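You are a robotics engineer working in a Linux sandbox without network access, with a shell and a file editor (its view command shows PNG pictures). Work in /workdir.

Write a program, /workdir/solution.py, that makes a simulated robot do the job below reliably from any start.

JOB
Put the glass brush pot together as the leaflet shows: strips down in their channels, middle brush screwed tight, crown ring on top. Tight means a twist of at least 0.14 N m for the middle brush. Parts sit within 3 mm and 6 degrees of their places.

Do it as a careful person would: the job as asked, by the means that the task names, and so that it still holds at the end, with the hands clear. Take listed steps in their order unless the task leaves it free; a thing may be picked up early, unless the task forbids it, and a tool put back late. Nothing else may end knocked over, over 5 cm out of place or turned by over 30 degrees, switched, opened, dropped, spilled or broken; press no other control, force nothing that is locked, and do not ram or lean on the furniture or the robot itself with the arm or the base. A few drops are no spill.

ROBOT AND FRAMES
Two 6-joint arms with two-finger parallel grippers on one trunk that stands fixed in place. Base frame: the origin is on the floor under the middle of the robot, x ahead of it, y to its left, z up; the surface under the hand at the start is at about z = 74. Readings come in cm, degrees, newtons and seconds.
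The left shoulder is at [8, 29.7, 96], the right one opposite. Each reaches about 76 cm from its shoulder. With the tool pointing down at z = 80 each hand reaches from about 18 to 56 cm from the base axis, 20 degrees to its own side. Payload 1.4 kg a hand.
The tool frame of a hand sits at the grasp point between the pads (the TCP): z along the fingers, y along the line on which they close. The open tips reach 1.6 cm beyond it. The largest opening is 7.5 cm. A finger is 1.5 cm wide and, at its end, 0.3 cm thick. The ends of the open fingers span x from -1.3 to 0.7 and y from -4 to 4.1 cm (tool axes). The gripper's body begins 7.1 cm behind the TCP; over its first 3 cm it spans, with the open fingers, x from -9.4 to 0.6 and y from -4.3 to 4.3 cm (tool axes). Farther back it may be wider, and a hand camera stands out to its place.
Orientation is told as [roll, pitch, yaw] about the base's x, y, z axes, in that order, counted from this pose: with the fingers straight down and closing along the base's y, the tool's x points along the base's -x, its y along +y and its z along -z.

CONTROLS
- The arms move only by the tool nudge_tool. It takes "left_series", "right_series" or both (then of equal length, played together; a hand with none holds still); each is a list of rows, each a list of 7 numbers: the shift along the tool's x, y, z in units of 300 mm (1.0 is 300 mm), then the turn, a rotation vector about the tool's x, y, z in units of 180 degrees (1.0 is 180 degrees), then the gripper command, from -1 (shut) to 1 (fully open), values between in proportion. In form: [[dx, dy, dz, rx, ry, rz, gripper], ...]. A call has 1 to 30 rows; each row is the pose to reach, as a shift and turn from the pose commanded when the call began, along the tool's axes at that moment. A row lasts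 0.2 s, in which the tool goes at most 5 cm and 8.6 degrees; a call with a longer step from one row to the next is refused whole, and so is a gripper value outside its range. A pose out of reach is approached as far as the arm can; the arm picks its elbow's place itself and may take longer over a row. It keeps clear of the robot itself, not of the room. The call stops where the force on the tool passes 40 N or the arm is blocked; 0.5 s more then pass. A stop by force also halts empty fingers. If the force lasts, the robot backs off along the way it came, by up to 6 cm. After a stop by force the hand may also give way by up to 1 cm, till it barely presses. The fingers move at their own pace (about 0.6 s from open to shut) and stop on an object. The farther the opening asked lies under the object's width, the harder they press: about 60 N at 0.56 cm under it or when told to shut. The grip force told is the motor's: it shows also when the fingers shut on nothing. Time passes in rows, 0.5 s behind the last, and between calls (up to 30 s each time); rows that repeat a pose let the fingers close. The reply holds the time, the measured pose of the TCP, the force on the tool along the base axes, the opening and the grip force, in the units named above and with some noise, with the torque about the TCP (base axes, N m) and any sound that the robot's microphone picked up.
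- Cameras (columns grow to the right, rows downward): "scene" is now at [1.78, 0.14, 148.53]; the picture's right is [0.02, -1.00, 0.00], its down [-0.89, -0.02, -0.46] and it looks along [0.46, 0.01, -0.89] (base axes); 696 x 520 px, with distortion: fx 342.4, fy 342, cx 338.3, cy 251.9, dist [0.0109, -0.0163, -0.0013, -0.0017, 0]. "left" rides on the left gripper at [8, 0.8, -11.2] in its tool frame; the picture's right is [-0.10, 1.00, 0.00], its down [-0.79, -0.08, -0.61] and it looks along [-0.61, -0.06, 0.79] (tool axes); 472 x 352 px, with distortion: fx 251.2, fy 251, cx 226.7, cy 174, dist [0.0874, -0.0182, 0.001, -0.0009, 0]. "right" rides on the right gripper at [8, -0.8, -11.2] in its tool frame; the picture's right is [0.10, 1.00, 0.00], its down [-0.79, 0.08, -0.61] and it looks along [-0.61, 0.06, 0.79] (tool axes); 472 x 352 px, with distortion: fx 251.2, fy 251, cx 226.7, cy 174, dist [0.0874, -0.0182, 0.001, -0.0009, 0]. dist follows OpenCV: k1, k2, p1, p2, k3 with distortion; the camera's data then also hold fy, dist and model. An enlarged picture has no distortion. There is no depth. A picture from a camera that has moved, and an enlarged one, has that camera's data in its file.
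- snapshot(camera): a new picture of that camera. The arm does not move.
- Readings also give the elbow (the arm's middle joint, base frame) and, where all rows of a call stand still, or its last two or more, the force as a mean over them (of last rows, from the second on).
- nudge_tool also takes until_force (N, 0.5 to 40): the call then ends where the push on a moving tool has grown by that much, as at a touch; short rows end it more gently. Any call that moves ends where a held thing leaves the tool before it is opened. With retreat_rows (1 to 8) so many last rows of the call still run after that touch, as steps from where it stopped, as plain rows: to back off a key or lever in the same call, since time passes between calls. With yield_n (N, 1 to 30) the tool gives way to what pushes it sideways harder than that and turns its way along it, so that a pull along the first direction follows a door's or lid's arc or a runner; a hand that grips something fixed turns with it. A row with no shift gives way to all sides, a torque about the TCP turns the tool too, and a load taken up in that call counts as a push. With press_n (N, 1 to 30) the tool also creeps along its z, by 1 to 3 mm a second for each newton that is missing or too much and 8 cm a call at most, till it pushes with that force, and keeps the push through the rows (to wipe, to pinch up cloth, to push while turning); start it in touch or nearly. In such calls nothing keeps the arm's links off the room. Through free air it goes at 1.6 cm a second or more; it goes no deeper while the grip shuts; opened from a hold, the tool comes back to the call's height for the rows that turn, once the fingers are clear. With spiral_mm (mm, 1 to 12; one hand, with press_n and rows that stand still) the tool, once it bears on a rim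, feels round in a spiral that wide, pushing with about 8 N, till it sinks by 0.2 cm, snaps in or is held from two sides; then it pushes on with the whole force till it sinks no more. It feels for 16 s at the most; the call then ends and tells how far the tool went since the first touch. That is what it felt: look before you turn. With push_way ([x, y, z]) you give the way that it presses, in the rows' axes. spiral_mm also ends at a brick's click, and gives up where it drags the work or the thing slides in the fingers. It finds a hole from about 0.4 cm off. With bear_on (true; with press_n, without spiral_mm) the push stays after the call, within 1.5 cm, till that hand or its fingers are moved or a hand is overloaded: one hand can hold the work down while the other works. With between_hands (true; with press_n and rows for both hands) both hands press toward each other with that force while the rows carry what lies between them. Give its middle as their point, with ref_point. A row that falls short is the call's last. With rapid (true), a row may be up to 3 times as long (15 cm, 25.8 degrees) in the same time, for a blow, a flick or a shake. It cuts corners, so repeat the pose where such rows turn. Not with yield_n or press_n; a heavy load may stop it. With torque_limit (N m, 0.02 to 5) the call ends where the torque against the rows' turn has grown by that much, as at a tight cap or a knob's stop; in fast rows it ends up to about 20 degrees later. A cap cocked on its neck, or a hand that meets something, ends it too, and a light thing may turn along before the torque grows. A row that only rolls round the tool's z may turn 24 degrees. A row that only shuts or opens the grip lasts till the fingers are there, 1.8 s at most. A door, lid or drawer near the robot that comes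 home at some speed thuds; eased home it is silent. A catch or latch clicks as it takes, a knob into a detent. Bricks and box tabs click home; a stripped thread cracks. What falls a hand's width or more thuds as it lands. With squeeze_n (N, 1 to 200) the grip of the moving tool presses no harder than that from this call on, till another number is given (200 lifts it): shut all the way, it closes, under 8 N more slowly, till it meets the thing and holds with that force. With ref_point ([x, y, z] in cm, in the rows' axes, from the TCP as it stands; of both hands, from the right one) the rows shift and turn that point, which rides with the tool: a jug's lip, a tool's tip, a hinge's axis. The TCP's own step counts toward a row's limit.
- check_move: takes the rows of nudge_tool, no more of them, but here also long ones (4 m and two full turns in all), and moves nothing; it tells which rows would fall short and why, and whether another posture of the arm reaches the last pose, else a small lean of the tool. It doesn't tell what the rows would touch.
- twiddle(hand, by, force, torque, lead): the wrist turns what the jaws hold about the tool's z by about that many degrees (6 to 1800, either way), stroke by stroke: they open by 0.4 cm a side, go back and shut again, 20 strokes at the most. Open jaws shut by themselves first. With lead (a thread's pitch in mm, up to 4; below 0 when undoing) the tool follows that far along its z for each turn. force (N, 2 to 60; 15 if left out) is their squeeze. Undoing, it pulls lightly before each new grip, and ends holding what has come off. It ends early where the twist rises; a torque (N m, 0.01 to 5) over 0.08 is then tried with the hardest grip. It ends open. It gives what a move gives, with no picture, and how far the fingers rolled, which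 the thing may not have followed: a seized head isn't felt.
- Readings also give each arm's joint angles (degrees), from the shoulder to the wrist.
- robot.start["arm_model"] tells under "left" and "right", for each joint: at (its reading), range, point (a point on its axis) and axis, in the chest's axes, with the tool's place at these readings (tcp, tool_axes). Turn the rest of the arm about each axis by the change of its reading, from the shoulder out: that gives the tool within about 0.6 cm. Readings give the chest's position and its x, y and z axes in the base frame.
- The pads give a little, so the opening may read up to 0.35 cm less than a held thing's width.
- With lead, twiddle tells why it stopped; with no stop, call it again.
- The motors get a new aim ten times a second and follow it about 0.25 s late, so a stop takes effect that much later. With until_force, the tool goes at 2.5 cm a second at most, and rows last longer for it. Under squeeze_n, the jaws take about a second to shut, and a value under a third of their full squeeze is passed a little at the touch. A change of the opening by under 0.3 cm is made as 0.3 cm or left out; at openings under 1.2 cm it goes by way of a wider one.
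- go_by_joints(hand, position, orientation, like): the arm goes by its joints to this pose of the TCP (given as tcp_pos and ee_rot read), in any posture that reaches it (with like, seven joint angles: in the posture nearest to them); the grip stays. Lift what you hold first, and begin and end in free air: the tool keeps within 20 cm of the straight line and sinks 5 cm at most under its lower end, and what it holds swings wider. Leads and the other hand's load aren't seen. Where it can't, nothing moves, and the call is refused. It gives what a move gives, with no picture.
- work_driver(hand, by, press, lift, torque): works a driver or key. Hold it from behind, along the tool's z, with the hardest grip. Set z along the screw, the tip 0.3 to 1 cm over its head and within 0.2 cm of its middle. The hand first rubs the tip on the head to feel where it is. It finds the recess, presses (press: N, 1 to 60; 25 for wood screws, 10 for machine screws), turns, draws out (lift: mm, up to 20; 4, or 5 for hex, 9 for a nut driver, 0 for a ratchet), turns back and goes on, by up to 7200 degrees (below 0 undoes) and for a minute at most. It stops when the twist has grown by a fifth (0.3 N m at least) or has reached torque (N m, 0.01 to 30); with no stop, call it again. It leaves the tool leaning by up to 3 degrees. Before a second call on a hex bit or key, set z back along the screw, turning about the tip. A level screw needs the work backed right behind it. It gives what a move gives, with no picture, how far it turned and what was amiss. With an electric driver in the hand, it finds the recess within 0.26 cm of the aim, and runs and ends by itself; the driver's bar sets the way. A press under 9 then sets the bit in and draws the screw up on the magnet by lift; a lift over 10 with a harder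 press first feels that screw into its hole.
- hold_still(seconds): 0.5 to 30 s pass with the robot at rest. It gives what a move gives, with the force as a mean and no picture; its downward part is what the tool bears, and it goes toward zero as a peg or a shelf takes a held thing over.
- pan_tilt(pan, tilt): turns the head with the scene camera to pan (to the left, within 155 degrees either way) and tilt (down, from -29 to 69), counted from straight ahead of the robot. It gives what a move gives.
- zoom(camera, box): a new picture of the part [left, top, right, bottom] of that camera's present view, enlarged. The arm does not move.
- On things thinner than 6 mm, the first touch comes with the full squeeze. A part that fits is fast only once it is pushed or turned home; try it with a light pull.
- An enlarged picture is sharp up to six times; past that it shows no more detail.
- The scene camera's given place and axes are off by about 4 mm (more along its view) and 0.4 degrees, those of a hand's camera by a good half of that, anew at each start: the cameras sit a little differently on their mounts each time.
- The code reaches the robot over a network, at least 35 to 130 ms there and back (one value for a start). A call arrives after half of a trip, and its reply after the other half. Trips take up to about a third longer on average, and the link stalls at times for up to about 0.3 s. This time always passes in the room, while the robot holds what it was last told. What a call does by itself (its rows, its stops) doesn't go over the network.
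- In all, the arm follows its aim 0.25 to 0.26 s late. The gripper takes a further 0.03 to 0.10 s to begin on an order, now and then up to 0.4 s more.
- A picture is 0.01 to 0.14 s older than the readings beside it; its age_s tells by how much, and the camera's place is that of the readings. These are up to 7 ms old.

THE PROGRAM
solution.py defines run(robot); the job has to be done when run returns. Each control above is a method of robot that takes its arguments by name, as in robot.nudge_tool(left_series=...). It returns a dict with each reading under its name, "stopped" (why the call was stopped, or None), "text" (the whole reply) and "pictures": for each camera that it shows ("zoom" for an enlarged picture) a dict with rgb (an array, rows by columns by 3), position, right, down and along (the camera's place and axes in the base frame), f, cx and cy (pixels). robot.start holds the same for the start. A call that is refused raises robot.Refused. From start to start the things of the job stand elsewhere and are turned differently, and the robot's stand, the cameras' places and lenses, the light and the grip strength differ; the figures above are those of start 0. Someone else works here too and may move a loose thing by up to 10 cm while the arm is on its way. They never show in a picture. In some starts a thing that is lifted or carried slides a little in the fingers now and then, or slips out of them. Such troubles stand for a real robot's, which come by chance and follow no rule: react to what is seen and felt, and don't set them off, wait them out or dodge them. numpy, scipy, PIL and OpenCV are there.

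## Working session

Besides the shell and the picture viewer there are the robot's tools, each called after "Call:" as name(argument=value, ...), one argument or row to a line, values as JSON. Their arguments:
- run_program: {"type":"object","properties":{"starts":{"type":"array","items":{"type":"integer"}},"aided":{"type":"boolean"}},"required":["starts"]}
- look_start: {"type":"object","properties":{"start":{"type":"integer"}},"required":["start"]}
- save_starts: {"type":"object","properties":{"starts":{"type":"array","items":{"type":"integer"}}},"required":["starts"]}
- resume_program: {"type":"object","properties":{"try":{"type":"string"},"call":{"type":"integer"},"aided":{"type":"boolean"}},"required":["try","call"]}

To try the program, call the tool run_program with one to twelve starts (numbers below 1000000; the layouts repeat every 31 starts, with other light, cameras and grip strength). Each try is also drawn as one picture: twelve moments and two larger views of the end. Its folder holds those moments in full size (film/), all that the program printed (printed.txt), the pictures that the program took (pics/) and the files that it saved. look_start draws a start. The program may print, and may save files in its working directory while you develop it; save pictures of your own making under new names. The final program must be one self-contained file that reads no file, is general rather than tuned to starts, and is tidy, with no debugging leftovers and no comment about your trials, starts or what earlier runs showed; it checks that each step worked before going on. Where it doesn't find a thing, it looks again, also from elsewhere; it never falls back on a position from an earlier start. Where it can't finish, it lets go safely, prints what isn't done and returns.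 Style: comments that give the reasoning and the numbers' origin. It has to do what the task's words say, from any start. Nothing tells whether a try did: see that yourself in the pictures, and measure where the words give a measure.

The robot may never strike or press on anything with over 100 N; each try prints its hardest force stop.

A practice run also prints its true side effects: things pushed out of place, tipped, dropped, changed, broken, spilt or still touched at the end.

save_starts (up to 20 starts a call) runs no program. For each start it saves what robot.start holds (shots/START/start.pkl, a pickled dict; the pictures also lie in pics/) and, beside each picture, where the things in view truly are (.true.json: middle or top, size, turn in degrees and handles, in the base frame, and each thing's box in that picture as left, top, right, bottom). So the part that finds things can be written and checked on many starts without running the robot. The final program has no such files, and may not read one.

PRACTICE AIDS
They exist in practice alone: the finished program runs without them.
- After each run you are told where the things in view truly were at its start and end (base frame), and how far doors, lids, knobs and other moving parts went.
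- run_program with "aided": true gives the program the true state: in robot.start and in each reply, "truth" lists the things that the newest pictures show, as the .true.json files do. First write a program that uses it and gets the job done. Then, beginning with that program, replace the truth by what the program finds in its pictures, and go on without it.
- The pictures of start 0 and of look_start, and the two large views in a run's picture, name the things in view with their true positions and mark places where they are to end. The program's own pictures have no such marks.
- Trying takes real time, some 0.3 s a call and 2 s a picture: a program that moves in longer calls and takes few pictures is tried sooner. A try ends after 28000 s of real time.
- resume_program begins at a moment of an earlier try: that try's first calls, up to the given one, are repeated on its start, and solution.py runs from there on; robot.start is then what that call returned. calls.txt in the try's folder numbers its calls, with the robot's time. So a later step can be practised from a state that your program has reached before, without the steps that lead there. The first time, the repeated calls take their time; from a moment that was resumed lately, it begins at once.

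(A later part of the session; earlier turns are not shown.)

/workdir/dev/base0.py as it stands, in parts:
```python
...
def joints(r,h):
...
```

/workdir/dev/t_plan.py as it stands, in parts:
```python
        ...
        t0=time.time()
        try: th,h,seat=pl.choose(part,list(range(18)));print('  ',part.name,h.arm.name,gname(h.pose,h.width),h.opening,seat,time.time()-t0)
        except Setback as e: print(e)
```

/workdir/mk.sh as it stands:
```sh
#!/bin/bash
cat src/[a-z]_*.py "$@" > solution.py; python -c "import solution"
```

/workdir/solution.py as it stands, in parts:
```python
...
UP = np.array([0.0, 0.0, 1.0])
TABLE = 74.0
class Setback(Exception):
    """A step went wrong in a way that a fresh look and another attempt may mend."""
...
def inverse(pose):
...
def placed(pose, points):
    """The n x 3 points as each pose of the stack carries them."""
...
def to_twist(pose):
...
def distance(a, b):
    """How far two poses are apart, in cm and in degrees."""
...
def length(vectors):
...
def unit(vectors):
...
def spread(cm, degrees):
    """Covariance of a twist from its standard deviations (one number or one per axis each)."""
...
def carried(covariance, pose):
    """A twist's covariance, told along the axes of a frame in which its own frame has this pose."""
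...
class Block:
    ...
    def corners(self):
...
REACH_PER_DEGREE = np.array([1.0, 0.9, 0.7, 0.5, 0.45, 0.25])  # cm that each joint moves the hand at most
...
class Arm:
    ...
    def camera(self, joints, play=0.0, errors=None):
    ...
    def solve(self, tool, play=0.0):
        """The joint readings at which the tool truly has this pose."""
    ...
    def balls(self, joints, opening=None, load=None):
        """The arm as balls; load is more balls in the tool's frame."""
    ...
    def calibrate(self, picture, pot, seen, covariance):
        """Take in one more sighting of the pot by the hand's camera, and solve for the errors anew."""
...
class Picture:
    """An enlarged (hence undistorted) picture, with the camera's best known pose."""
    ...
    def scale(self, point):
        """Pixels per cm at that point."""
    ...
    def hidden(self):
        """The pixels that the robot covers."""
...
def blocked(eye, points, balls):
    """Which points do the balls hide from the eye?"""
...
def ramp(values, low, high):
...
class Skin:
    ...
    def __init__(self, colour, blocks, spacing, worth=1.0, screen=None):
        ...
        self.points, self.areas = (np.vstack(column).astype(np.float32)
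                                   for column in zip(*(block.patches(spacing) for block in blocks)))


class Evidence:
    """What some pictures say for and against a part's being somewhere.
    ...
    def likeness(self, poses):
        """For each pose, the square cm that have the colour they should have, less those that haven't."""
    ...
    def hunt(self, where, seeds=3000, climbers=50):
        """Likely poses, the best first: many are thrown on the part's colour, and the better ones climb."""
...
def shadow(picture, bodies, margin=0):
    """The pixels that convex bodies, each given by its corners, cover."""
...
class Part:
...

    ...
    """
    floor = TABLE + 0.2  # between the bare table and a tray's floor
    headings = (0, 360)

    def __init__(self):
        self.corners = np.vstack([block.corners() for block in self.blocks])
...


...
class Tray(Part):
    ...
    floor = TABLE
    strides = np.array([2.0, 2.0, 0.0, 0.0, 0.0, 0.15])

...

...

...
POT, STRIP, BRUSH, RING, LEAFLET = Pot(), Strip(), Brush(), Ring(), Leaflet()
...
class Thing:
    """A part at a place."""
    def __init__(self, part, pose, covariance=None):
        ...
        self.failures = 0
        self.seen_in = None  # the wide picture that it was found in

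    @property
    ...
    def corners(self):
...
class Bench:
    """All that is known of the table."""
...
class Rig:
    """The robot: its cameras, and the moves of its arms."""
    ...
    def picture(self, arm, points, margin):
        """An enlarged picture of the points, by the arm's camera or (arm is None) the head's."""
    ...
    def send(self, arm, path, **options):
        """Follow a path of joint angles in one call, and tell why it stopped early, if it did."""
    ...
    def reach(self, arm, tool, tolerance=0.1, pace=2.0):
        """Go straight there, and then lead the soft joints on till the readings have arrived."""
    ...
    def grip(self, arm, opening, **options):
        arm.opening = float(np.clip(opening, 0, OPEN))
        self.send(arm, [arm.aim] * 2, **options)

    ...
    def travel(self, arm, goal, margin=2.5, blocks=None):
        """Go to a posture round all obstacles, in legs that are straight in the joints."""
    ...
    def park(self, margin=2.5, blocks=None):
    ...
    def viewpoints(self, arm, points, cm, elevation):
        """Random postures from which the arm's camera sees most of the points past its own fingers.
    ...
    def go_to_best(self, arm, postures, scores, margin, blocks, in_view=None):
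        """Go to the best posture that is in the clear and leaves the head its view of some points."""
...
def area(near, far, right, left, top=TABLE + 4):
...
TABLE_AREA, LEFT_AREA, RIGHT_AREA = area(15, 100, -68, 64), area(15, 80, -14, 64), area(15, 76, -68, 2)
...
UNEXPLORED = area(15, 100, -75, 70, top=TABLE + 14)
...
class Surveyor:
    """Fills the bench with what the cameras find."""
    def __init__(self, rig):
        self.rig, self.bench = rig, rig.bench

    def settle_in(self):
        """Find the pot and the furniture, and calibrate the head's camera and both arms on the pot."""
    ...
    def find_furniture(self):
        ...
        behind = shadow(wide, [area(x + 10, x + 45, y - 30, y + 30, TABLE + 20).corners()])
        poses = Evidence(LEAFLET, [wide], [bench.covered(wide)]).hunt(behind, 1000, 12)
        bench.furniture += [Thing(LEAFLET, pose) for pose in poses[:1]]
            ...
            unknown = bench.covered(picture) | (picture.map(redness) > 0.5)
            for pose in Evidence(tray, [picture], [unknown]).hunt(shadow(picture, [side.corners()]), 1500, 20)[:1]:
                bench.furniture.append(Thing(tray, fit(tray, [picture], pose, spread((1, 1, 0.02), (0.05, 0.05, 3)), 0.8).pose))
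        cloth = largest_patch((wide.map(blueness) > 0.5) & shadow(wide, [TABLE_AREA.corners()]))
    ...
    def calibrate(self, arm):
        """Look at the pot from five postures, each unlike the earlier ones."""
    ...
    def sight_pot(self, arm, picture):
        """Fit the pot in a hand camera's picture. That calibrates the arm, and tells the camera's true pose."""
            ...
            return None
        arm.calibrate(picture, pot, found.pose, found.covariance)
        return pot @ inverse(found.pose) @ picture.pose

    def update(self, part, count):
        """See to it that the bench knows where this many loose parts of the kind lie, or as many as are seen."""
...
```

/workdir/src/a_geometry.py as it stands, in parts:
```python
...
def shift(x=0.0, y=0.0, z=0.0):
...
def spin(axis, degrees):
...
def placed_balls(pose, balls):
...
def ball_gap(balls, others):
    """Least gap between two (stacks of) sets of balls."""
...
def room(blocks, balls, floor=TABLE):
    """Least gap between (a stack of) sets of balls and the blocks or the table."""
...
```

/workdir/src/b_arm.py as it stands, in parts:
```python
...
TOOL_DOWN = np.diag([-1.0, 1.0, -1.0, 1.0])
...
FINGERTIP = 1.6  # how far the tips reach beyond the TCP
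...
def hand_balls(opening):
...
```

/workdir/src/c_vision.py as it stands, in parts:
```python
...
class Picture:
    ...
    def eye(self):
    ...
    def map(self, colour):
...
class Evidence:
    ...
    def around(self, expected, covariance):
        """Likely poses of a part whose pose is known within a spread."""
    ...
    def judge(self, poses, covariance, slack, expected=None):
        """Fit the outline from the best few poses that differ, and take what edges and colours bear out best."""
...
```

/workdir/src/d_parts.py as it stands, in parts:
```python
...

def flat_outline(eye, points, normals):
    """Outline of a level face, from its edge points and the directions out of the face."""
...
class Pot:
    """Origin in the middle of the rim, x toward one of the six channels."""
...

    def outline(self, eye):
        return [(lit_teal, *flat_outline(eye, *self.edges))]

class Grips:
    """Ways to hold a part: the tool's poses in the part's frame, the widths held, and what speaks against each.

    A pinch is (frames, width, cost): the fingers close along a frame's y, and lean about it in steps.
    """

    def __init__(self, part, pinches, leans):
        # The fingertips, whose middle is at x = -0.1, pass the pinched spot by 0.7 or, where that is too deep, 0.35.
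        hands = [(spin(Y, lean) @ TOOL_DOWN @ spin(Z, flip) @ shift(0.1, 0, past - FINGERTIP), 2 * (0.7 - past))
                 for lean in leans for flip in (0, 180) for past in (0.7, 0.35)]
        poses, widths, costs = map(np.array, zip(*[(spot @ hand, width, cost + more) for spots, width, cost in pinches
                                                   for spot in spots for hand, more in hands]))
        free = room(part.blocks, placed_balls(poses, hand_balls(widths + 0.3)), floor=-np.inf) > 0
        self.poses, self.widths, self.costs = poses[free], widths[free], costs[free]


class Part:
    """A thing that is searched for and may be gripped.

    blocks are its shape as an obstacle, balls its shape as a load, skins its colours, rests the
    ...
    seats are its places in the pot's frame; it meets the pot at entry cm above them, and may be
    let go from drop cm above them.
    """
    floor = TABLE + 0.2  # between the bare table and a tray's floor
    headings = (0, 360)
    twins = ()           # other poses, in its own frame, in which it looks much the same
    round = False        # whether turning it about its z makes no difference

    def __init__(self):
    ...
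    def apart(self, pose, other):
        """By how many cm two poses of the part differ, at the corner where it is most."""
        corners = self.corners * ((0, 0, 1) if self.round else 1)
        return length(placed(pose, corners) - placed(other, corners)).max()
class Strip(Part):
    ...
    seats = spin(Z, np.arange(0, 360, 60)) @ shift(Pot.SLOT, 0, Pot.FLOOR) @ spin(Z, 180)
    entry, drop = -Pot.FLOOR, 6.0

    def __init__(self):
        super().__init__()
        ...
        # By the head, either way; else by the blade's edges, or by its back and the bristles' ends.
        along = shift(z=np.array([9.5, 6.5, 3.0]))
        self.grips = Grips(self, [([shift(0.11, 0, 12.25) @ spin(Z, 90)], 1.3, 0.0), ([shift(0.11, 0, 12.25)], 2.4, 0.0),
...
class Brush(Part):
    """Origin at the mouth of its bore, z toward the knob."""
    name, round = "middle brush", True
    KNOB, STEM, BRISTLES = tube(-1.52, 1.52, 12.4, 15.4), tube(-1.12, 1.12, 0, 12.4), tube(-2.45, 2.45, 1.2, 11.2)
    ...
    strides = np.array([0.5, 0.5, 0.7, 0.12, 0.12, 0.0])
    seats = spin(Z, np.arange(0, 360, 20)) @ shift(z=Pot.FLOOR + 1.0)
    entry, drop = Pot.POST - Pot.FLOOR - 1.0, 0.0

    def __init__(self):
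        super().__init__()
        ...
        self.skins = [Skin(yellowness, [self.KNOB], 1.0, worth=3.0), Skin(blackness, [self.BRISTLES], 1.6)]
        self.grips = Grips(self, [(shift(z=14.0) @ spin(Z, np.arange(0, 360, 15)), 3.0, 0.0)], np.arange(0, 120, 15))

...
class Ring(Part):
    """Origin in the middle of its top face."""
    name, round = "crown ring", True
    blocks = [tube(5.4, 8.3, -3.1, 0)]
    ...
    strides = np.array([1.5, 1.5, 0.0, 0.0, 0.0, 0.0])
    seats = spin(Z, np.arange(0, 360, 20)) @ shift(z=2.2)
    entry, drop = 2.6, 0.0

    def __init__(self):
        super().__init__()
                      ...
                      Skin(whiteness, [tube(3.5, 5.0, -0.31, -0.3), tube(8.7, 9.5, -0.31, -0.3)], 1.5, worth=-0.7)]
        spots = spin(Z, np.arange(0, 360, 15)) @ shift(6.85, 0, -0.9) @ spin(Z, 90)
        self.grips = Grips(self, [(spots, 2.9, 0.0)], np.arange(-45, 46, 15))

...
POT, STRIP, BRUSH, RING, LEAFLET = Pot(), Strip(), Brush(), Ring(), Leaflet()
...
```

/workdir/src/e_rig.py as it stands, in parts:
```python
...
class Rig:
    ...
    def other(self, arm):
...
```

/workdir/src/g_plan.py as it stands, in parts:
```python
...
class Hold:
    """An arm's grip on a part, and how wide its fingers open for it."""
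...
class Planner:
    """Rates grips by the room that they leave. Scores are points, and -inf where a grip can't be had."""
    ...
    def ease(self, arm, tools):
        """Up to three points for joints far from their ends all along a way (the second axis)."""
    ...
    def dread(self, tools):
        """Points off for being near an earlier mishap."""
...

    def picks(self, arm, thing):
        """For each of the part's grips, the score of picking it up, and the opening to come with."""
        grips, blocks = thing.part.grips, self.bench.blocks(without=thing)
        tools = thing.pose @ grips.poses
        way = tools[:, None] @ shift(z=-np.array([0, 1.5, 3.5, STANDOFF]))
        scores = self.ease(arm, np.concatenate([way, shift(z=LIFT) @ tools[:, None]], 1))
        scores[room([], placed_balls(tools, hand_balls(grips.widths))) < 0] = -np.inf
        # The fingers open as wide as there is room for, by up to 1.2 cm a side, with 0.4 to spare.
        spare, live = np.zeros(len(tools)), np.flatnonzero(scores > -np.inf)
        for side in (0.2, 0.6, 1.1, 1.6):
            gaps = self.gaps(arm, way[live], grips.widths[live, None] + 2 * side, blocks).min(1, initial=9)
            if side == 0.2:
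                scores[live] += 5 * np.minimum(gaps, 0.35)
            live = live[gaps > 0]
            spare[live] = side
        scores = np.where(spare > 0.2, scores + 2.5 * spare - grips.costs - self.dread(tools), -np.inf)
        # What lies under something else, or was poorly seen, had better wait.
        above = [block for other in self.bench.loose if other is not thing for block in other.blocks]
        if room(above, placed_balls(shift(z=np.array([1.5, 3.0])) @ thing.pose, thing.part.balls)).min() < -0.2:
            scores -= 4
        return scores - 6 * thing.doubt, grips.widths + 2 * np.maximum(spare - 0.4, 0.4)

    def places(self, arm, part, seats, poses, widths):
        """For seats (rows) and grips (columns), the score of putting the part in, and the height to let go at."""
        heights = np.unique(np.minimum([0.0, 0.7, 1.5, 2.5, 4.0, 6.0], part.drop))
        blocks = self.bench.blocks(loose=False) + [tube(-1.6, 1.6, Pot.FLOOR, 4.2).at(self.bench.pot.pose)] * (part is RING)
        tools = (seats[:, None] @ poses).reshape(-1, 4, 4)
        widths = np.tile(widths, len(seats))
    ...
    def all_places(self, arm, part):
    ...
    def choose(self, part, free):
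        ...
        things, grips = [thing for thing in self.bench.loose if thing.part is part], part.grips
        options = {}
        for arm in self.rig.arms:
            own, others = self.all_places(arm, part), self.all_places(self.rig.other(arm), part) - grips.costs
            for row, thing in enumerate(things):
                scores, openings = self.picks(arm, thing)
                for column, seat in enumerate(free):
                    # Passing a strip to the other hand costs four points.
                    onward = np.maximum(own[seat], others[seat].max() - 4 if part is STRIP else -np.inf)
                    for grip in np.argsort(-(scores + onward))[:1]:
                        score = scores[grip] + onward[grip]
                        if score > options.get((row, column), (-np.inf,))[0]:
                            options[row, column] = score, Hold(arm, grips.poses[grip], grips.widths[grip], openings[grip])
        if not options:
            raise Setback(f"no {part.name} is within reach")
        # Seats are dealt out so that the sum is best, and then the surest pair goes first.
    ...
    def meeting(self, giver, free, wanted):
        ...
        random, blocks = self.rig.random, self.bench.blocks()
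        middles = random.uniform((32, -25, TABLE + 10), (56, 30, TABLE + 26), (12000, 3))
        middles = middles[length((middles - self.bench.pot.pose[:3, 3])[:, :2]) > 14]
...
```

```bash
cd /workdir; ./py - <<'E'
from dev.ed import *
cut('d','class Grips:','class Part:','''class Grips:
    """Ways to hold a part: the tool's poses in the part's frame, the widths held, and what speaks against each.

    A pinch is (frame, width, cost): the fingers close along the frame's y, and lean about it.
    """

    def __init__(self, part, pinches, leans):
        # The fingertips, whose middle is at x = -0.1, pass the pinched spot by 0.7 or, where that is too deep, 0.35.
        poses, widths, costs = map(np.array, zip(*[
            (spot @ spin(Y, lean) @ TOOL_DOWN @ spin(Z, flip) @ shift(0.1, 0, past - FINGERTIP), width, cost + more)
            for spot, width, cost in pinches for lean in leans for flip in (0, 180) for past, more in ((0.7, 0), (0.35, 1))]))
        free = room(part.blocks, placed_balls(poses, hand_balls(widths + 0.3)), floor=-np.inf) > 0
        self.poses, self.widths, self.costs = poses[free], widths[free], costs[free]
        # Which two grips two hands can have at once, roughly: every fifth ball stands for the hand.
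        hands = placed_balls(self.poses, hand_balls(self.widths + 2.4)[:, ::5]).astype(np.float32)
        self.partners = np.array([ball_gap(hand, hands) > 2.2 for hand in hands])


''')
cut('d','        along = shift(z=np.array([9.5','    def outline','''        pinches = [(shift(0.11, 0, 12.25) @ spin(Z, 90), 1.3, 0.0), (shift(0.11, 0, 12.25), 2.4, 0.0)]
        for z in (9.0, 6.0, 3.0):
            pinches += [(shift(z=z), 2.4, 1.0), (shift(1.35, 0, z) @ spin(Z, 90), 3.1, 2.0)]
        self.grips = Grips(self, pinches, np.arange(-180, 180, 15))

''')
sub('d','[(shift(z=14.0) @ spin(Z, np.arange(0, 360, 15)), 3.0, 0.0)], np.arange(0, 120, 15))','[(shift(z=14.0), 3.0, 0.0)], np.arange(0, 120, 15))')
sub('d','''        spots = spin(Z, np.arange(0, 360, 15)) @ shift(6.85, 0, -0.9) @ spin(Z, 90)
        self.grips = Grips(self, [(spots, 2.9, 0.0)], np.arange(-45, 46, 15))''','''        self.grips = Grips(self, [(shift(6.85, 0, -0.9) @ spin(Z, 90), 2.9, 0.0)], np.arange(-50, 51, 10))''')
sub('d','''    round = False        # whether turning it about its z makes no difference
''','''    turns = np.eye(4)[None]  # turns about its z that make no difference
''')
sub('d','''    twins = ()           # other''','''    twins = ()               # other''')
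sub('d','''(0, 0, 1) if self.round else 1''','''(0, 0, 1) if len(self.turns) > 1 else 1''')
sub('d','name, round = "middle brush", True','name, turns = "middle brush", ALL_ROUND')
sub('d','name, round = "crown ring", True','name, turns = "crown ring", ALL_ROUND')
sub('d','seats = spin(Z, np.arange(0, 360, 20)) @ shift(z=Pot.FLOOR + 1.0)','seats = ALL_ROUND @ shift(z=Pot.FLOOR + 1.0)')
sub('d','seats = spin(Z, np.arange(0, 360, 20)) @ shift(z=2.2)','seats = ALL_ROUND @ shift(z=2.2)')
sub('d','def flat_outline(','ALL_ROUND = spin(Z, np.arange(0, 360, 10))\n\n\ndef flat_outline(')
cut('g','    def picks(','    def places(','''    def picks(self, arm, thing):
        """For each of the part's grips, the score of picking the thing up, and the best way to do so."""
        part, blocks = thing.part, self.bench.blocks(without=thing)
        poses = (part.turns[:, None] @ part.grips.poses).reshape(-1, 4, 4)
        tools, widths = thing.pose @ poses, np.tile(part.grips.widths, len(part.turns))
        way = tools[:, None] @ shift(z=-np.array([0, 1.5, 3.5, STANDOFF]))
        scores = self.ease(arm, np.concatenate([way, shift(z=LIFT) @ tools[:, None]], 1))
        scores[room([], placed_balls(tools, hand_balls(widths))) < 0] = -np.inf
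        # The fingers open as wide as there is room for, by up to 1.2 cm a side, with 0.4 to spare.
        spare, live = np.zeros(len(tools)), np.flatnonzero(scores > -np.inf)
        for side in (0.2, 0.6, 1.1, 1.6):
            gaps = self.gaps(arm, way[live], widths[live, None] + 2 * side, blocks).min(1, initial=9)
            if side == 0.2:
                scores[live] += 5 * np.minimum(gaps, 0.35)
            live = live[gaps > 0]
            spare[live] = side
        scores = np.where(spare > 0.2, scores + 2.5 * spare - self.dread(tools) - 6 * thing.doubt, -np.inf)
        # What lies under something else had better wait.
        above = [block for other in self.bench.loose if other is not thing for block in other.blocks]
        if room(above, placed_balls(shift(z=np.array([1.5, 3.0])) @ thing.pose, part.balls)).min() < -0.2:
            scores -= 4
        count = len(part.grips.poses)
        best = scores.reshape(-1, count).argmax(0) * count + np.arange(count)
        holds = [Hold(arm, poses[k], widths[k], widths[k] + 2 * max(spare[k] - 0.4, 0.4)) for k in best]
        return scores[best] - part.grips.costs, holds

''')
cut('g','        options = {}\n','        if not options','''        options = {}
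        for arm in self.rig.arms:
            onward = self.all_places(arm, part)[free]
            if part is STRIP:
                # Passing it to the other hand costs four points, and passing it back again as many more.
                others = self.all_places(self.rig.other(arm), part)[free] - grips.costs
                passed = np.where(grips.partners, others[:, None], -np.inf).max(2)
                onward = np.maximum(np.maximum(onward, passed - 4), -9)
            for row, thing in enumerate(things):
                scores, holds = self.picks(arm, thing)
                for column, totals in enumerate(scores + onward):
                    if totals.max() > options.get((row, column), (-np.inf,))[0]:
                        options[row, column] = totals.max(), holds[totals.argmax()]
''')
E
sed -i 's/list(range(18))/list(range(36))/' dev/t_plan.py; time ./py -c "import dev.lib"; ./py dev/t_plan.py | grep -v '^left\|^right'
```

```text
[614, 30, 10]
012_start4 [38.83 -0.24 87.05]
   [20.24 20.89 76.57] left w2.4 z12.2 lean -60 open 4.8 best 8.8 1 (1, 0.7)  1.0 0.0
   [47.99 35.61 74.4 ] left w1.3 z12.2 lean -60 open 3.7 best 8.8 5 (5, 0.7)  1.3 0.1
   [15.74 27.93 76.12] left w1.3 z12.2 lean -75 open 3.7 best 8.8 0 (0, 1.5)  0.8 0.0
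   [28.78 38.14 77.08] left w2.4 z2.9 lean -90 open 4.8 best 8.8 2 (2, 0.7) PASS [50.89  7.54 82.69] w1.3 z12.2 lean -45 0.7 0.4
   [41.33 26.23 76.62] left w3.1 z5.9 lean-120 open 5.5 best 8.8 3 (3, 0.7) PASS [ 50.28 -18.94  93.25] w2.4 z12.2 lean -60 0.4 0.5
   [31.56 32.88 75.44] left w3.1 z2.9 lean-120 open 5.5 best 8.8 4 (4, 0.7) PASS [57.69  7.43 95.83] w1.3 z12.2 lean  45 0.3 0.4
   middle brush left w3.0 z13.9 lean -66 5.4 3 0.568373441696167
   crown ring right w2.9 z-0.9 lean -38 5.300000000000001 4 1.3160572052001953
012_start14 [50.19 -8.64 87.05]
   [50.88 32.61 77.19] left w2.4 z8.9 lean-120 open 4.8 best 7.8 2 (2, 0.7) PASS [ 32.67 -19.12  83.03] w1.3 z12.2 lean -45 1.0 0.4
   [56.15 18.05 77.81] left w2.4 z2.9 lean-135 open 4.8 best 8.0 3 (3, 0.7) PASS [ 34.74 -10.29  87.46] w2.4 z12.2 lean -60 0.6 0.4
   [51.77 28.48 77.34] left w2.4 z12.2 lean -90 open 4.8 best 8.8 1 (1, 2.5)  0.6 0.0
   [38.97 34.87 75.71] left w3.1 z8.9 lean -90 open 5.5 best 4.7 0 (0, 6.0)  0.5 0.0
   [45.68 14.01 75.58] left w3.1 z3.1 lean -90 open 5.5 best 2.0 5 (5, 0.7) PASS [38.34  9.8  91.39] w1.3 z12.2 lean  75 0.3 0.4
   [40.63 16.42 77.21] left w3.1 z5.9 lean  90 open 5.5 best 5.8 4 (4, 0.7) PASS [30.73 22.76 83.59] w2.4 z12.3 lean -60 0.2 0.5
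   middle brush left w3.0 z13.9 lean -90 5.4 7 1.2993535995483398
   crown ring right w2.9 z-0.9 lean  -4 5.300000000000001 8 0.8109033107757568
012_start17 [ 50.55 -14.14  87.05]
   [24.72  4.92 76.39] left w1.3 z12.2 lean -90 open 3.7 best 8.8 0 (0, 1.5)  1.3 0.0
   [51.44  7.29 77.08] left w2.4 z8.9 lean-135 open 4.8 best 7.8 1 (1, 0.7) PASS [34.27  2.18 82.62] w1.3 z12.2 lean -45 1.2 0.5
   [46.11 11.67 79.48] left w2.4 z9.1 lean-105 open 4.8 best 8.8 2 (2, 0.7) PASS [45.29 23.23 83.37] w1.3 z12.2 lean -75 1.3 0.5
   [56.37 20.5  75.96] left w3.1 z9.1 lean -75 open 5.5 best 8.4 3 (3, 0.7) PASS [35.33  8.87 78.33] w1.3 z12.2 lean  60 0.7 0.4
   [39.58  8.44 75.5 ] left w3.1 z2.9 lean  90 open 5.5 best 6.8 5 (5, 0.7) PASS [ 44.53 -19.5   96.01] w2.4 z12.2 lean  45 0.4 0.4
   [56.21 20.59 75.27] left w3.1 z6.1 lean -90 open 5.5 best 7.8 4 (4, 0.7) PASS [42.07 11.63 80.08] w1.3 z12.2 lean  45 0.2 0.5
   middle brush right w3.0 z14.1 lean -20 5.4 10 0.6665403842926025
   crown ring right w2.9 z-0.9 lean  30 5.300000000000001 4 0.8012557029724121
012_start13 [ 45.81 -14.24  87.05]
   [20.99 16.7  75.8 ] left w1.3 z12.2 lean -75 open 3.7 best 8.8 0 (0, 0.7)  1.0 0.0
   [52.59 18.44 75.45] left w1.3 z12.2 lean  90 open 3.7 best 5.7 4 (4, 1.5)  0.7 0.0
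   [27.17  7.48 78.58] left w2.4 z6.1 lean-120 open 4.8 best 7.8 1 (1, 0.7) PASS [42.65 19.55 83.43] w1.3 z12.2 lean -30 0.7 0.4
   [42.22 25.16 76.15] left w3.1 z3.1 lean-120 open 5.5 best 6.8 3 (3, 0.7) PASS [42.26 30.92 94.8 ] w2.4 z12.2 lean -30 0.5 0.4
   [55.13 22.14 75.21] left w3.1 z3.1 lean 105 open 4.5 best 8.6 5 (5, 0.7) PASS [56.44 32.37 92.76] w1.3 z12.2 lean  45 0.3 0.4
   [50.78  3.38 76.14] left w3.1 z9.2 lean -75 open 3.9 best 8.4 2 (2, 0.7) PASS [45.31  8.25 82.27] w2.4 z12.2 lean -45 0.3 0.4
   middle brush right w3.0 z13.9 lean -66 5.4 12 0.4056706428527832
   crown ring right w2.9 z-0.9 lean -19 5.300000000000001 2 1.0736558437347412
012_start3 [47.33  0.96 87.05]
   [30.73 44.7  75.21] left w1.3 z12.2 lean -75 open 3.7 best 8.8 1 (1, 0.7)  1.0 0.0
   [34.89 39.31 75.86] left w3.1 z8.9 lean -90 open 5.5 best 7.5 0 (0, 6.0)  0.9 0.0
   [48.28 22.01 77.37] left w2.4 z5.9 lean-120 open 4.8 best 8.4 2 (2, 0.7) PASS [ 36.36 -19.09  83.12] w1.3 z12.2 lean -60 0.6 0.4
   [42.74 25.5  76.14] left w2.4 z8.9 lean 120 open 4.8 best 7.8 5 (5, 0.7) PASS [ 40.27 -13.5   84.18] w1.3 z12.2 lean  45 0.4 0.4
   [56.05 20.69 76.89] left w3.1 z5.9 lean 120 open 5.5 best 6.7 4 (4, 0.7) PASS [ 36.9  -11.68  81.14] w1.3 z12.2 lean  45 0.2 0.4
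   [51.69 37.29 75.7 ] left w3.1 z6.1 lean -90 open 5.5 best 6.1 3 (3, 0.7) PASS [ 39.71 -10.53  95.47] w2.4 z12.2 lean -45 0.2 0.4
   middle brush right w3.0 z13.9 lean -66 5.4 15 0.6252646446228027
   crown ring right w2.9 z-0.9 lean   4 5.300000000000001 11 1.0064151287078857
012_start2 [ 52.56 -20.02  87.05]
   [39.64 20.52 76.43] left w1.3 z12.2 lean -75 open 3.7 best 8.8 1 (1, 0.7)  1.1 0.0
   [49.14 19.78 77.35] left w2.4 z5.9 lean-135 open 4.8 best 8.8 2 (2, 0.7) PASS [34.37 27.58 84.28] w1.3 z12.2 lean -75 0.7 0.4
   [63.52 10.79 76.93] left w2.4 z2.9 lean-135 open 4.8 best 7.7 3 (3, 0.7) PASS [53.73 23.38 84.88] w2.4 z12.2 lean -60 0.5 0.5
   [39.52  2.97 75.3 ] left w3.1 z8.7 lean-120 open 5.5 best 7.8 5 (5, 0.7) PASS [33.9   8.21 91.55] w1.3 z12.2 lean  45 0.6 0.6
   [49.66 29.74 75.34] left w3.1 z8.7 lean-120 open 3.9 best 8.2 4 (4, 0.7) PASS [ 34.97  10.81 102.34] w2.4 z12.2 lean -60 0.3 0.6
no strip is within reach
   middle brush right w3.0 z13.9 lean  60 5.4 14 1.4550421237945557
   crown ring right w2.9 z-0.9 lean -25 5.300000000000001 7 1.0349299907684326
real	0m1.843s
user	0m1.942s
sys	0m0.104s
```

```bash
cd /workdir; ./py - <<'E'
from dev.ed import *
sub('f','''        self.rig, self.bench = rig, rig.bench
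''','''        self.rig, self.bench = rig, rig.bench
        self.overviews = {}  # the head's last picture of each half of the table
''')
sub('f','hunt(behind, 1000, 12)','hunt(behind, TABLE, 1000, 12)')
sub('f','''            for pose in Evidence(tray, [picture], [unknown]).hunt(shadow(picture, [side.corners()]), 1500, 20)[:1]:
''','''            for pose in Evidence(tray, [picture], [unknown]).hunt(shadow(picture, [side.corners()]), TABLE, 1500, 20)[:1]:
''')
sub('f','''        arm.calibrate(picture, pot, found.pose, found.covariance)
''','''        if not known or abs(arm.sightings[-1][0] - picture.joints).max() > 1:
            arm.calibrate(picture, pot, found.pose, found.covariance)
''')
cut('f','    def update(',None,'''    def known(self, part):
        return [thing for thing in self.bench.loose if thing.part is part]

    def update(self, part, count):
        """See to it that the bench knows where this many loose parts of the kind lie, or as many as are seen."""
        for side in (LEFT_AREA, RIGHT_AREA)[::1 if part is STRIP else -1]:
            for _ in range(2):
                self.rig.park()
                wide = self.rig.picture(None, side.corners(), 0)
                self.forget(wide, side)
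                anything = self.gather(part, count, None, wide, side)
                if len(self.known(part)) >= count:
                    return
                if not anything:
                    break
        if not self.known(part):
            self.scout(part)

    def forget(self, wide, side):
        """Drop the things at which the picture has changed by more than a square cm."""
        before, self.overviews[side] = self.overviews.get(side), wide
        if before is None:
            return
        plain = ~(wide.hidden() | before.hidden())
        for thing in list(self.bench.loose):
            colour = thing.part.skins[0].colour
            changed = (abs(wide.map(colour) - before.map(colour)) > 0.6) & plain
            inside = shadow(wide, [block.corners() for block in thing.blocks])
            if (changed & inside).sum() > max(1, 0.02 * thing.part.skins[0].area) * wide.scale(thing.pose[:3, 3]) ** 2:
                self.bench.loose.remove(thing)

    def scout(self, part):
        """The plate, the pot and the cloth hide some of the table from the head: go over it with the hands' cameras."""
        rig = self.rig
        x, y, _ = self.bench.pot.pose[:3, 3]
        spots = [(26, 28), (x + 12, y + 8), (26, 0), (62, 36), (40, 52), (x + 10, y - 16), (26, -28), (50, -46)]
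        for x, y in sorted(spots, key=lambda spot: (spot[1] < -5) == (part is STRIP)):
            arm, patch = rig.left if y > -5 else rig.right, area(x - 14, x + 14, y - 16, y + 16)
            rig.travel(rig.other(arm), rig.other(arm).parked)
            postures, eyes, shares = rig.viewpoints(arm, patch.corners(), (32, 48), (40, 90))
            rig.go_to_best(arm, postures, 40 * shares - length(eyes[:, :2] - (x, y)), 2.0, self.bench.blocks() + [UNEXPLORED])
            self.gather(part, 1, arm, rig.picture(arm, patch.corners(), 6), TABLE_AREA)
            if self.known(part):
                return

    def gather(self, part, count, camera, wide, side):
        """Examine all that looks like the part in a wide picture; tell whether there was anything."""
        where, covered = shadow(wide, [side.corners()]), self.bench.covered(wide)
        suspects = []
        while len(self.known(part)) + len(suspects) < count:
            evidence = Evidence(part, [wide], [covered])
            poses = evidence.hunt(where, part.floor)
            if not poses or evidence.likeness(poses[0][None])[0] < part.faint:
                break
            rough = Thing(part, poses[0])
            covered = covered | shadow(wide, [block.corners() for block in rough.blocks], 1)
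            suspects.append((rough, self.rig.picture(camera, rough.corners, 3.0)))
        for rough, first in suspects:
            self.examine(rough, first)
        return bool(suspects)

    def examine(self, rough, first):
        """One picture leaves depth and slant open, and a strip's ends look alike: look from other sides too."""
        rig, bench, part = self.rig, self.bench, rough.part
        middle = placed(rough.pose, [part.middle])[0]
        arm = rig.left if middle[Y] > -3 else rig.right
        points = placed(rough.pose, np.vstack([part.balls[::3, :3], part.corners[::4]]))
        pictures, best = [first], None
        for _ in range(2):
            postures, eyes, shares = rig.viewpoints(arm, points, (28, 42), (35, 85))
            earlier = unit(np.array([picture.eye for picture in pictures]) - middle)
            apart = np.degrees(np.arccos(np.minimum(unit(eyes - middle) @ earlier.T, 1))).min(1)
            sights = np.linspace(middle, eyes, 12, axis=1)[:, 1:]
            open_view = room(bench.blocks(), np.concatenate([sights, np.zeros_like(sights[..., :1])], -1))
            scores = (60 * shares - abs(apart - 45) / 2 + 6 * np.minimum(open_view, 1.5) - length(eyes - middle) / 2
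                      - abs(postures - arm.joints) @ REACH_PER_DEGREE / 15)
            rig.go_to_best(arm, postures, scores, 2.0, bench.blocks() + [UNEXPLORED])
            pictures.append(rig.picture(arm, rough.corners, 4.0))
            found = self.locate(rough, pictures)
            if found and (best is None or found.share > best.share):
                best = found
            if best and best.share > 0.8 * part.clear:
                break
        if best:
            # The hand's camera knows best where things lie for that hand; nothing lies below the table.
            pose = best.seen[1]
            pose = shift(z=max(TABLE - placed(pose, part.corners)[:, Z].min(), 0)) @ pose
            bench.loose.append(Thing(part, pose, doubt=ramp(best.share / part.clear, 0.8, 0.3)))

    def locate(self, rough, pictures):
        part = rough.part
        evidence = Evidence(part, pictures, [self.bench.covered(picture) for picture in pictures])
        poses = evidence.hunt(shadow(pictures[0], [rough.corners]), part.floor)
        found = evidence.judge(poses, spread(0.5, (5, 5, 15)), 0.3) if poses else None
        return found if found and found.likeness > part.faint and found.share > 0.3 * part.clear else None

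    def recognise(self, part, pictures, expected, covariance, without=None, slack=0.01):
        """Find a part again near where it is expected."""
        others = [block.corners() for thing in self.bench.loose + self.bench.seated
                  if thing.part is part and thing is not without for block in thing.blocks]
        evidence = Evidence(part, pictures, [picture.hidden() | shadow(picture, others) for picture in pictures])
        poses = [expected] + evidence.around(expected, covariance)[:3]
        return evidence.judge(poses, covariance, slack, expected)

    def watch(self, arm, seat):
        """Take the other hand's camera to where it sees, from the side, how the arm's part meets the pot."""
        rig, part, watcher = self.rig, arm.part, self.rig.other(arm)
        entry = placed(shift(z=part.entry) @ seat, [part.lead])[0]
        marks = np.vstack([placed(arm.tool @ arm.grasp, part.balls[::4, :3]), placed(self.bench.pot.pose, POT.rim[::2]),
                           np.tile(entry, (3, 1))])
        postures, eyes, shares = rig.viewpoints(watcher, marks, (22, 36), part.watched_from)
        holder, sights = arm.balls(arm.joints), unit(eyes - entry)
        scores = np.array([-40 * blocked(eye, marks, holder).mean() for eye in eyes]) + 60 * shares
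        # Across the head's line of sight; for a strip above all along its blade, where the slot is narrow.
        scores += 10 * length(np.cross(sights, unit(rig.head[:3, 3] - entry))) - length(eyes - entry) / 3
        if part is STRIP:
            scores -= 25 * (sights @ seat[:3, X]) ** 2
            for thing in self.bench.seated:
                scores -= 4 * np.maximum(2.5 - length(np.cross(placed(thing.pose, [(0, 0, 12.2)]) - entry, sights)), 0)
        # The holder's arm needs room on its way down too.
        lowered = arm.balls(arm.solve(shift(z=-part.entry / 2) @ arm.tool @ shift(z=-STANDOFF / 2)))
        scores -= 20 * np.maximum(5 - ball_gap(watcher.balls(postures), lowered), 0)
        rig.go_to_best(watcher, postures, scores, 2.5, self.bench.blocks())

    def at_pot(self, watcher, points):
        """Pictures of some points and the pot, by the head and the watcher, whose true pose the pot tells."""
        points = np.vstack([points, placed(self.bench.pot.pose, POT.rim)])
        pictures = [self.rig.picture(camera, points, 1.5) for camera in (watcher, None)]
        true = self.sight_pot(watcher, pictures[0])
        if true is None:
            raise Setback(f"the {watcher.name} camera doesn't make out the pot")
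        pictures[0].pose = true
        return pictures

    def see_held(self, arm):
        """Where the arm's part truly is over the pot. What that differs from the readings is put down to the grasp."""
        expected = arm.tool @ arm.grasp
        pictures = self.at_pot(self.rig.other(arm), placed(expected, arm.part.corners))
        found = self.recognise(arm.part, pictures, expected, carried(spread(0.4, (2.5, 6, 2.5)), inverse(arm.grasp)))
        if found.share < 0.5 * arm.part.clear:
            raise Setback(f"the {arm.part.name} isn't where the hand should hold it")
        arm.grasp = inverse(arm.tool) @ found.pose
        return found.pose
''')
sub('c','''for block in blocks)))
''','''for block in blocks)))
        self.area = length(self.areas).sum()
''')
sub('d','''    headings = (0, 360)
''','''    headings = (0, 360)
    lead = (0, 0, 0)         # the spot that meets the pot first
''')
sub('d','''    entry, drop = -Pot.FLOOR, 6.0
''','''    entry, drop = -Pot.FLOOR, 6.0
    faint, clear, watched_from = 3.0, 0.9, (25, 50)
''')
sub('d','''    entry, drop = Pot.POST - Pot.FLOOR - 1.0, 0.0
''','''    entry, drop = Pot.POST - Pot.FLOOR - 1.0, 0.0
    faint, clear, watched_from = 12.0, 0.35, (5, 20)
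''')
sub('d','''    entry, drop = 2.6, 0.0
''','''    entry, drop = 2.6, 0.0
    faint, clear, watched_from = 25.0, 0.55, (25, 50)
''')
sub('d','''    let go from drop cm above them.
''','''    let go from drop cm above them. A likeness under faint (square cm) is no sign of it, a clear
    view bears out the share clear of its outline, and watched_from is the range of elevations
    from which it is best seen going in.
''')
sub('d','''    floor = TABLE
    strides = np.array([2.0''','''    strides = np.array([2.0''')
sub('e','''        self.seen_in = None  # the wide picture that it was found in
''','')
sub('e','''        self.send(arm, [arm.aim] * 2, **options)''','''        self.send(arm, [arm.aim], **options)''')
sub('g','(32, -25, TABLE + 10), (56, 30, TABLE + 26)','(32, -12, TABLE + 10), (56, 32, TABLE + 26)')
E
cat > src/h_job.py <<'E'


# ---------------------------------------------------------------- the job

class Job:
    """The steps of the leaflet, each checked before the next."""

    def __init__(self, robot):
        self.bench = Bench()
        self.rig = Rig(robot, self.bench)
        self.surveyor, self.planner = Surveyor(self.rig), Planner(self.rig)

    def take(self, hold, thing):
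        """Close a hand on a thing, which lies on the table or is in the other hand."""
        rig, arm, part = self.rig, hold.arm, thing.part
        arm.opening = hold.opening
        rig.travel(arm, arm.solve(thing.pose @ hold.pose @ shift(z=-STANDOFF)))
        self.attempt = thing.pose @ hold.pose
        # A last look from close by takes out the arm's errors, and shows whether the thing is still there.
        pictures = [rig.picture(arm, thing.corners, 2.0)]
        giver = rig.other(arm)
        covariance = carried(spread(0.35, 3), shift(*part.middle))
        if giver.part:
            pictures.append(rig.picture(None, thing.corners, 2.0))
            covariance = carried(spread(0.5, (3, 8, 3)), inverse(giver.grasp))
        found = self.surveyor.recognise(part, pictures, thing.pose, covariance, thing, slack=0.3)
        if found.share < 0.45 * part.clear or (not giver.part and part.apart(found.pose, thing.pose) > 1.8):
            raise Setback(f"the {part.name} isn't where it was")
        tool = found.pose @ hold.pose
        rig.reach(arm, tool @ shift(z=-2.5), 0.25)
        rig.reach(arm, tool, 0.15, pace=1.0)
        rig.grip(arm, 0)
        if not -0.5 < arm.gap - hold.width < 0.3:
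            raise Setback(f"the fingers closed to {arm.gap:.1f} cm, which isn't the {part.name}'s width")
        arm.part, arm.grasp = part, inverse(hold.pose)

    def let_go(self, arm, by=1.2):
        """Open the fingers a little and draw them back."""
        arm.part = None
        self.rig.grip(arm, arm.gap + by + 0.2)
        self.rig.line(arm, arm.tool @ shift(z=-STANDOFF))

    def pick_up(self, part, free):
        thing, hold, seat = self.planner.choose(part, free)
        rig, arm = self.rig, hold.arm
        rig.travel(rig.other(arm), rig.other(arm).parked)
        try:
            self.take(hold, thing)
        finally:
            self.bench.loose.remove(thing)
        if rig.line(arm, shift(z=LIFT) @ arm.tool):
            raise Setback(f"the {part.name} didn't come along")
        return arm, seat

    def pass_on(self, giver, free, wanted):
        rig = self.rig
        pose, hold = self.planner.meeting(giver, free, wanted)
        rig.travel(giver, giver.solve(pose @ inverse(giver.grasp)))
        self.take(hold, Thing(giver.part, giver.tool @ giver.grasp))
        self.let_go(giver, 2.0)
        rig.travel(giver, giver.parked)
        return hold.arm

    def line_up(self, arm, seat):
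        """Bring the part to just above its entry, and on the seat's axis."""
        rig, part = self.rig, arm.part
        rig.travel(arm, arm.solve(shift(z=part.entry + HOVER) @ seat @ inverse(arm.grasp)))
        self.surveyor.watch(arm, seat)
        goal = shift(z=part.entry + 0.4) @ seat
        for _ in range(8):
            miss = to_twist(inverse(goal) @ self.surveyor.see_held(arm))
            say("miss", miss[:3], np.degrees(miss[3:]))
            if (abs(miss) < (0.07, 0.15, 0.25, 0.025, 0.025, 0.04)).all():
                return
            rig.reach(arm, goal @ inverse(arm.grasp), 0.05, pace=0.7)
        raise Setback(f"the {part.name} doesn't come to rest over its place")

    def put_strip(self, arm, seat, release):
        rig = self.rig
        self.line_up(arm, seat)
        rig.line(arm, shift(z=STRIP.entry - 1.6) @ seat @ inverse(arm.grasp), pace=0.4)
        miss = to_twist(inverse(seat) @ self.surveyor.see_held(arm))
        say("entered", miss[:3], np.degrees(miss[3:]), arm.force)
        if miss[Z] > STRIP.entry - 0.8 or abs(miss[X]) > 0.25:
            rig.line(arm, shift(z=STRIP.entry + HOVER) @ seat @ inverse(arm.grasp))
            raise Setback("the strip missed its slot")
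        rig.line(arm, shift(z=release) @ seat @ inverse(arm.grasp), pace=1.0)
        say("lowered", to_twist(inverse(seat) @ arm.tool @ arm.grasp)[:3], release, arm.force)
        self.let_go(arm)
        self.surveyor.at_pot(rig.other(arm), placed(seat, STRIP.corners))
        self.bench.seated.append(Thing(STRIP, seat))

    def fit_strips(self):
        free, wanted = list(range(6)), None
        for _ in range(14):
            if not free:
                return
            try:
                arm = next((arm for arm in self.rig.arms if arm.part), None)
                if arm is None:
                    self.surveyor.update(STRIP, len(free))
                    arm, wanted = self.pick_up(STRIP, free)
                for _ in range(3):
                    choice = self.planner.seat_for(arm, free, wanted)
                    if choice:
                        break
                    arm = self.pass_on(arm, free, wanted)
                self.put_strip(arm, self.bench.pot.pose @ STRIP.seats[choice[0]], choice[1])
                free.remove(choice[0])
            except Setback as why:
                say("SETBACK", why)
                for arm in self.rig.arms:
                    if arm.part and arm.gap < 0.5:
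                        arm.part = None
                    if not arm.part and arm.opening == 0:
                        self.let_go(arm)
E
cat > dev/wrap.py <<'E'

# ---- development wrapper
import pickle, time as _time, traceback
np.set_printoptions(precision=2,suppress=True,linewidth=200)
_LOG=[];_T0=_time.time();_C0=_time.process_time();_STATE={'calls':0,'truth':None,'t':0,'pics':0}
def say(*a):
    line=f'[{_STATE["calls"]} t{_STATE["t"]:.0f} r{_time.time()-_T0:.0f} c{_time.process_time()-_C0:.0f}] '+' '.join(f'{x:.2f}' if isinstance(x,(float,np.floating)) else str(x) for x in a)
    open('trace.txt','a').write(line+'\n')
def _pack(p): return dict(rgb=p.raw,f=p.focal,cx=p.centre[0],cy=p.centre[1],pose=p.pose.copy(),balance=p.balance,blockers=p.blockers,joints=p.joints,play=p.play,n=p.n)
_pinit=Picture.__init__
def _init(self,data,pose,balance,blockers):
    _pinit(self,data,pose,balance,blockers);self.raw=cv2.imencode('.jpg',np.asarray(data['rgb']),[cv2.IMWRITE_JPEG_QUALITY,98,cv2.IMWRITE_JPEG_SAMPLING_FACTOR,cv2.IMWRITE_JPEG_SAMPLING_FACTOR_444])[1];self.balance=balance;self.n=_STATE['calls']
Picture.__init__=_init
def keep(kind,**kw):
    with open('log.pkl','ab') as f: pickle.dump(dict(kind=kind,n=_STATE['calls'],truth=_STATE['truth'],**kw),f)
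class _Proxy:
    def __init__(s,r): s._r=r;s.start=r.start;s.Refused=r.Refused
    def __getattr__(s,name):
        f=getattr(s._r,name)
        def g(**kw):
            r=f(**kw);_STATE['calls']+=1;_STATE['t']=r.get('t',_STATE['t'])
            if r.get('truth'): _STATE['truth']=r['truth']
            extra=[l for l in r['text'].split('\n') if l.strip() and l.split(':')[0] not in r and 'allow a turn' not in l and 'pics/' not in l and not l.startswith(('chest','head pan'))]
            if name not in('zoom','snapshot') and (r.get('stopped') or extra): say('   !',name,r.get('stopped'),' | '.join(extra)[:300])
            _STATE['last']=r
            return r
        return g
def _things(ts): return [(_name(t.part),t.pose.copy()) for t in ts]
def _name(p): return [k for k in('POT','STRIP','BRUSH','RING','LEAFLET','STRIP_TRAY','RING_TRAY') if globals()[k] is p][0]
def _bench(b): return dict(pot=b.pot.pose,furniture=_things(b.furniture),cloth=[(c.low,c.high) for c in b.cloth],loose=_things(b.loose),seated=_things(b.seated))
def _state(rig): return dict(bench=_bench(rig.bench),head=rig.head,arms=[dict(errors=a.errors,joints=a.joints,aim=a.aim,gap=a.gap,opening=a.opening,grasp=a.grasp,part=a.part and _name(a.part),mount=a.mount,play=a.play) for a in rig.arms])
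def _hook(cls,name):
    def deco(f):
        old=getattr(cls,name)
        setattr(cls,name,lambda self,*a,**k:f(old,self,*a,**k))
    return deco
def _tw(a,b):
    t=to_twist(inverse(a)@b);return f'{t[:3]} {np.degrees(t[3:]).round(1)}'
def _gname(p,w): return 'w%.1f z%.1f lean%.0f'%(w,placed(p,[(0,0,.9)])[0,2],np.degrees(np.arccos(-p[2,2])))
@_hook(Arm,'calibrate')
def _(old,self,picture,pot,seen,cov):
    old(self,picture,pot,seen,cov)
    keep('cal',arm=self.name,sighting=self.sightings[-1],pot=pot)
    if len(self.sightings)>4: say('cal',self.name,len(self.sightings),'before',_tw(pot,seen),'after',_tw(pot,self.camera(picture.joints,picture.play)@inverse(picture.pose)@seen))
@_hook(Surveyor,'locate')
def _(old,self,rough,pictures):
    f=old(self,rough,pictures)
    keep('locate',part=_name(rough.part),rough=rough.pose,pictures=[_pack(p) for p in pictures],bench=_bench(self.bench),pose=f and f.pose,seen=f and f.seen)
    say('located',_name(rough.part),*([None] if f is None else (placed(f.pose,[rough.part.middle])[0],'z',f.pose[:3,2],'x',f.pose[:3,0],'share',f.share,'like',f.likeness)))
    return f
@_hook(Surveyor,'recognise')
def _(old,self,part,pictures,expected,covariance,*a,**k):
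    f=old(self,part,pictures,expected,covariance,*a,**k)
    keep('recognise',part=_name(part),expected=expected,covariance=covariance,pictures=[_pack(p) for p in pictures],pose=f.pose,seen=f.seen,**_state(self.rig))
    say('  recog',_name(part),_tw(expected,f.pose),'share',f.share,f.counts,'like',f.likeness,'sd',np.sqrt(np.diag(f.covariance))[:3])
    return f
@_hook(Surveyor,'at_pot')
def _(old,self,*a):
    P=old(self,*a);keep('at_pot',pictures=[_pack(p) for p in P],**_state(self.rig));return P
@_hook(Rig,'send')
def _(old,self,arm,path,**k):
    aim,q=arm.aim.copy(),arm.joints.copy();s=old(self,arm,path,**k)
    keep('send',arm=arm.name,aim0=aim,q0=q,path=np.array(path),q=arm.joints.copy(),force=arm.force,torque=arm.torque,gap=arm.gap,opening=arm.opening,stopped=s,options=k,held=bool(arm.part),t=_STATE['t'])
    return s
@_hook(Rig,'reach')
def _(old,self,arm,tool,*a,**k):
    n=_STATE['calls']
    try: return old(self,arm,tool,*a,**k)
    finally: say('  reach',arm.name,_STATE['calls']-n,'calls, off',(arm.tool-tool)[:3,3],distance(arm.tool,tool)[1],'F',arm.force)
@_hook(Job,'take')
def _(old,self,hold,thing):
    say('TAKE',hold.arm.name,_name(thing.part),placed(thing.pose,[thing.part.middle])[0],_gname(hold.pose,hold.width),'open',hold.opening,'q',hold.arm.solve(thing.pose@hold.pose).round())
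    keep('take',hold=hold.pose,pose=thing.pose,**_state(self.rig))
    old(self,hold,thing);say('  gap',hold.arm.gap)
@_hook(Job,'line_up')
def _(old,self,arm,seat):
    say('LINE UP',arm.name,seat[:3,3],'q',arm.solve(shift(z=arm.part.entry)@seat@inverse(arm.grasp)).round());return old(self,arm,seat)
@_hook(Planner,'choose')
def _(old,self,part,free):
    keep('choose',part=_name(part),free=list(free),mishaps=list(self.mishaps),**_state(self.rig));return old(self,part,free)
E
cat > dev/e6.py <<'E'
def run(robot):
    job=Job(_Proxy(robot))
    try:
        job.surveyor.settle_in()
        job.surveyor.update(BRUSH,1);job.surveyor.update(RING,1)
        job.fit_strips();job.rig.park()
    except Exception: say(traceback.format_exc())
    say('done')
E
./mk.sh dev/wrap.py dev/e6.py; sed -i 's/for _ in range(14)/for _ in range(5)/' solution.py; grep -n "^def \|^class " solution.py | wc -l
```

```text
94
```

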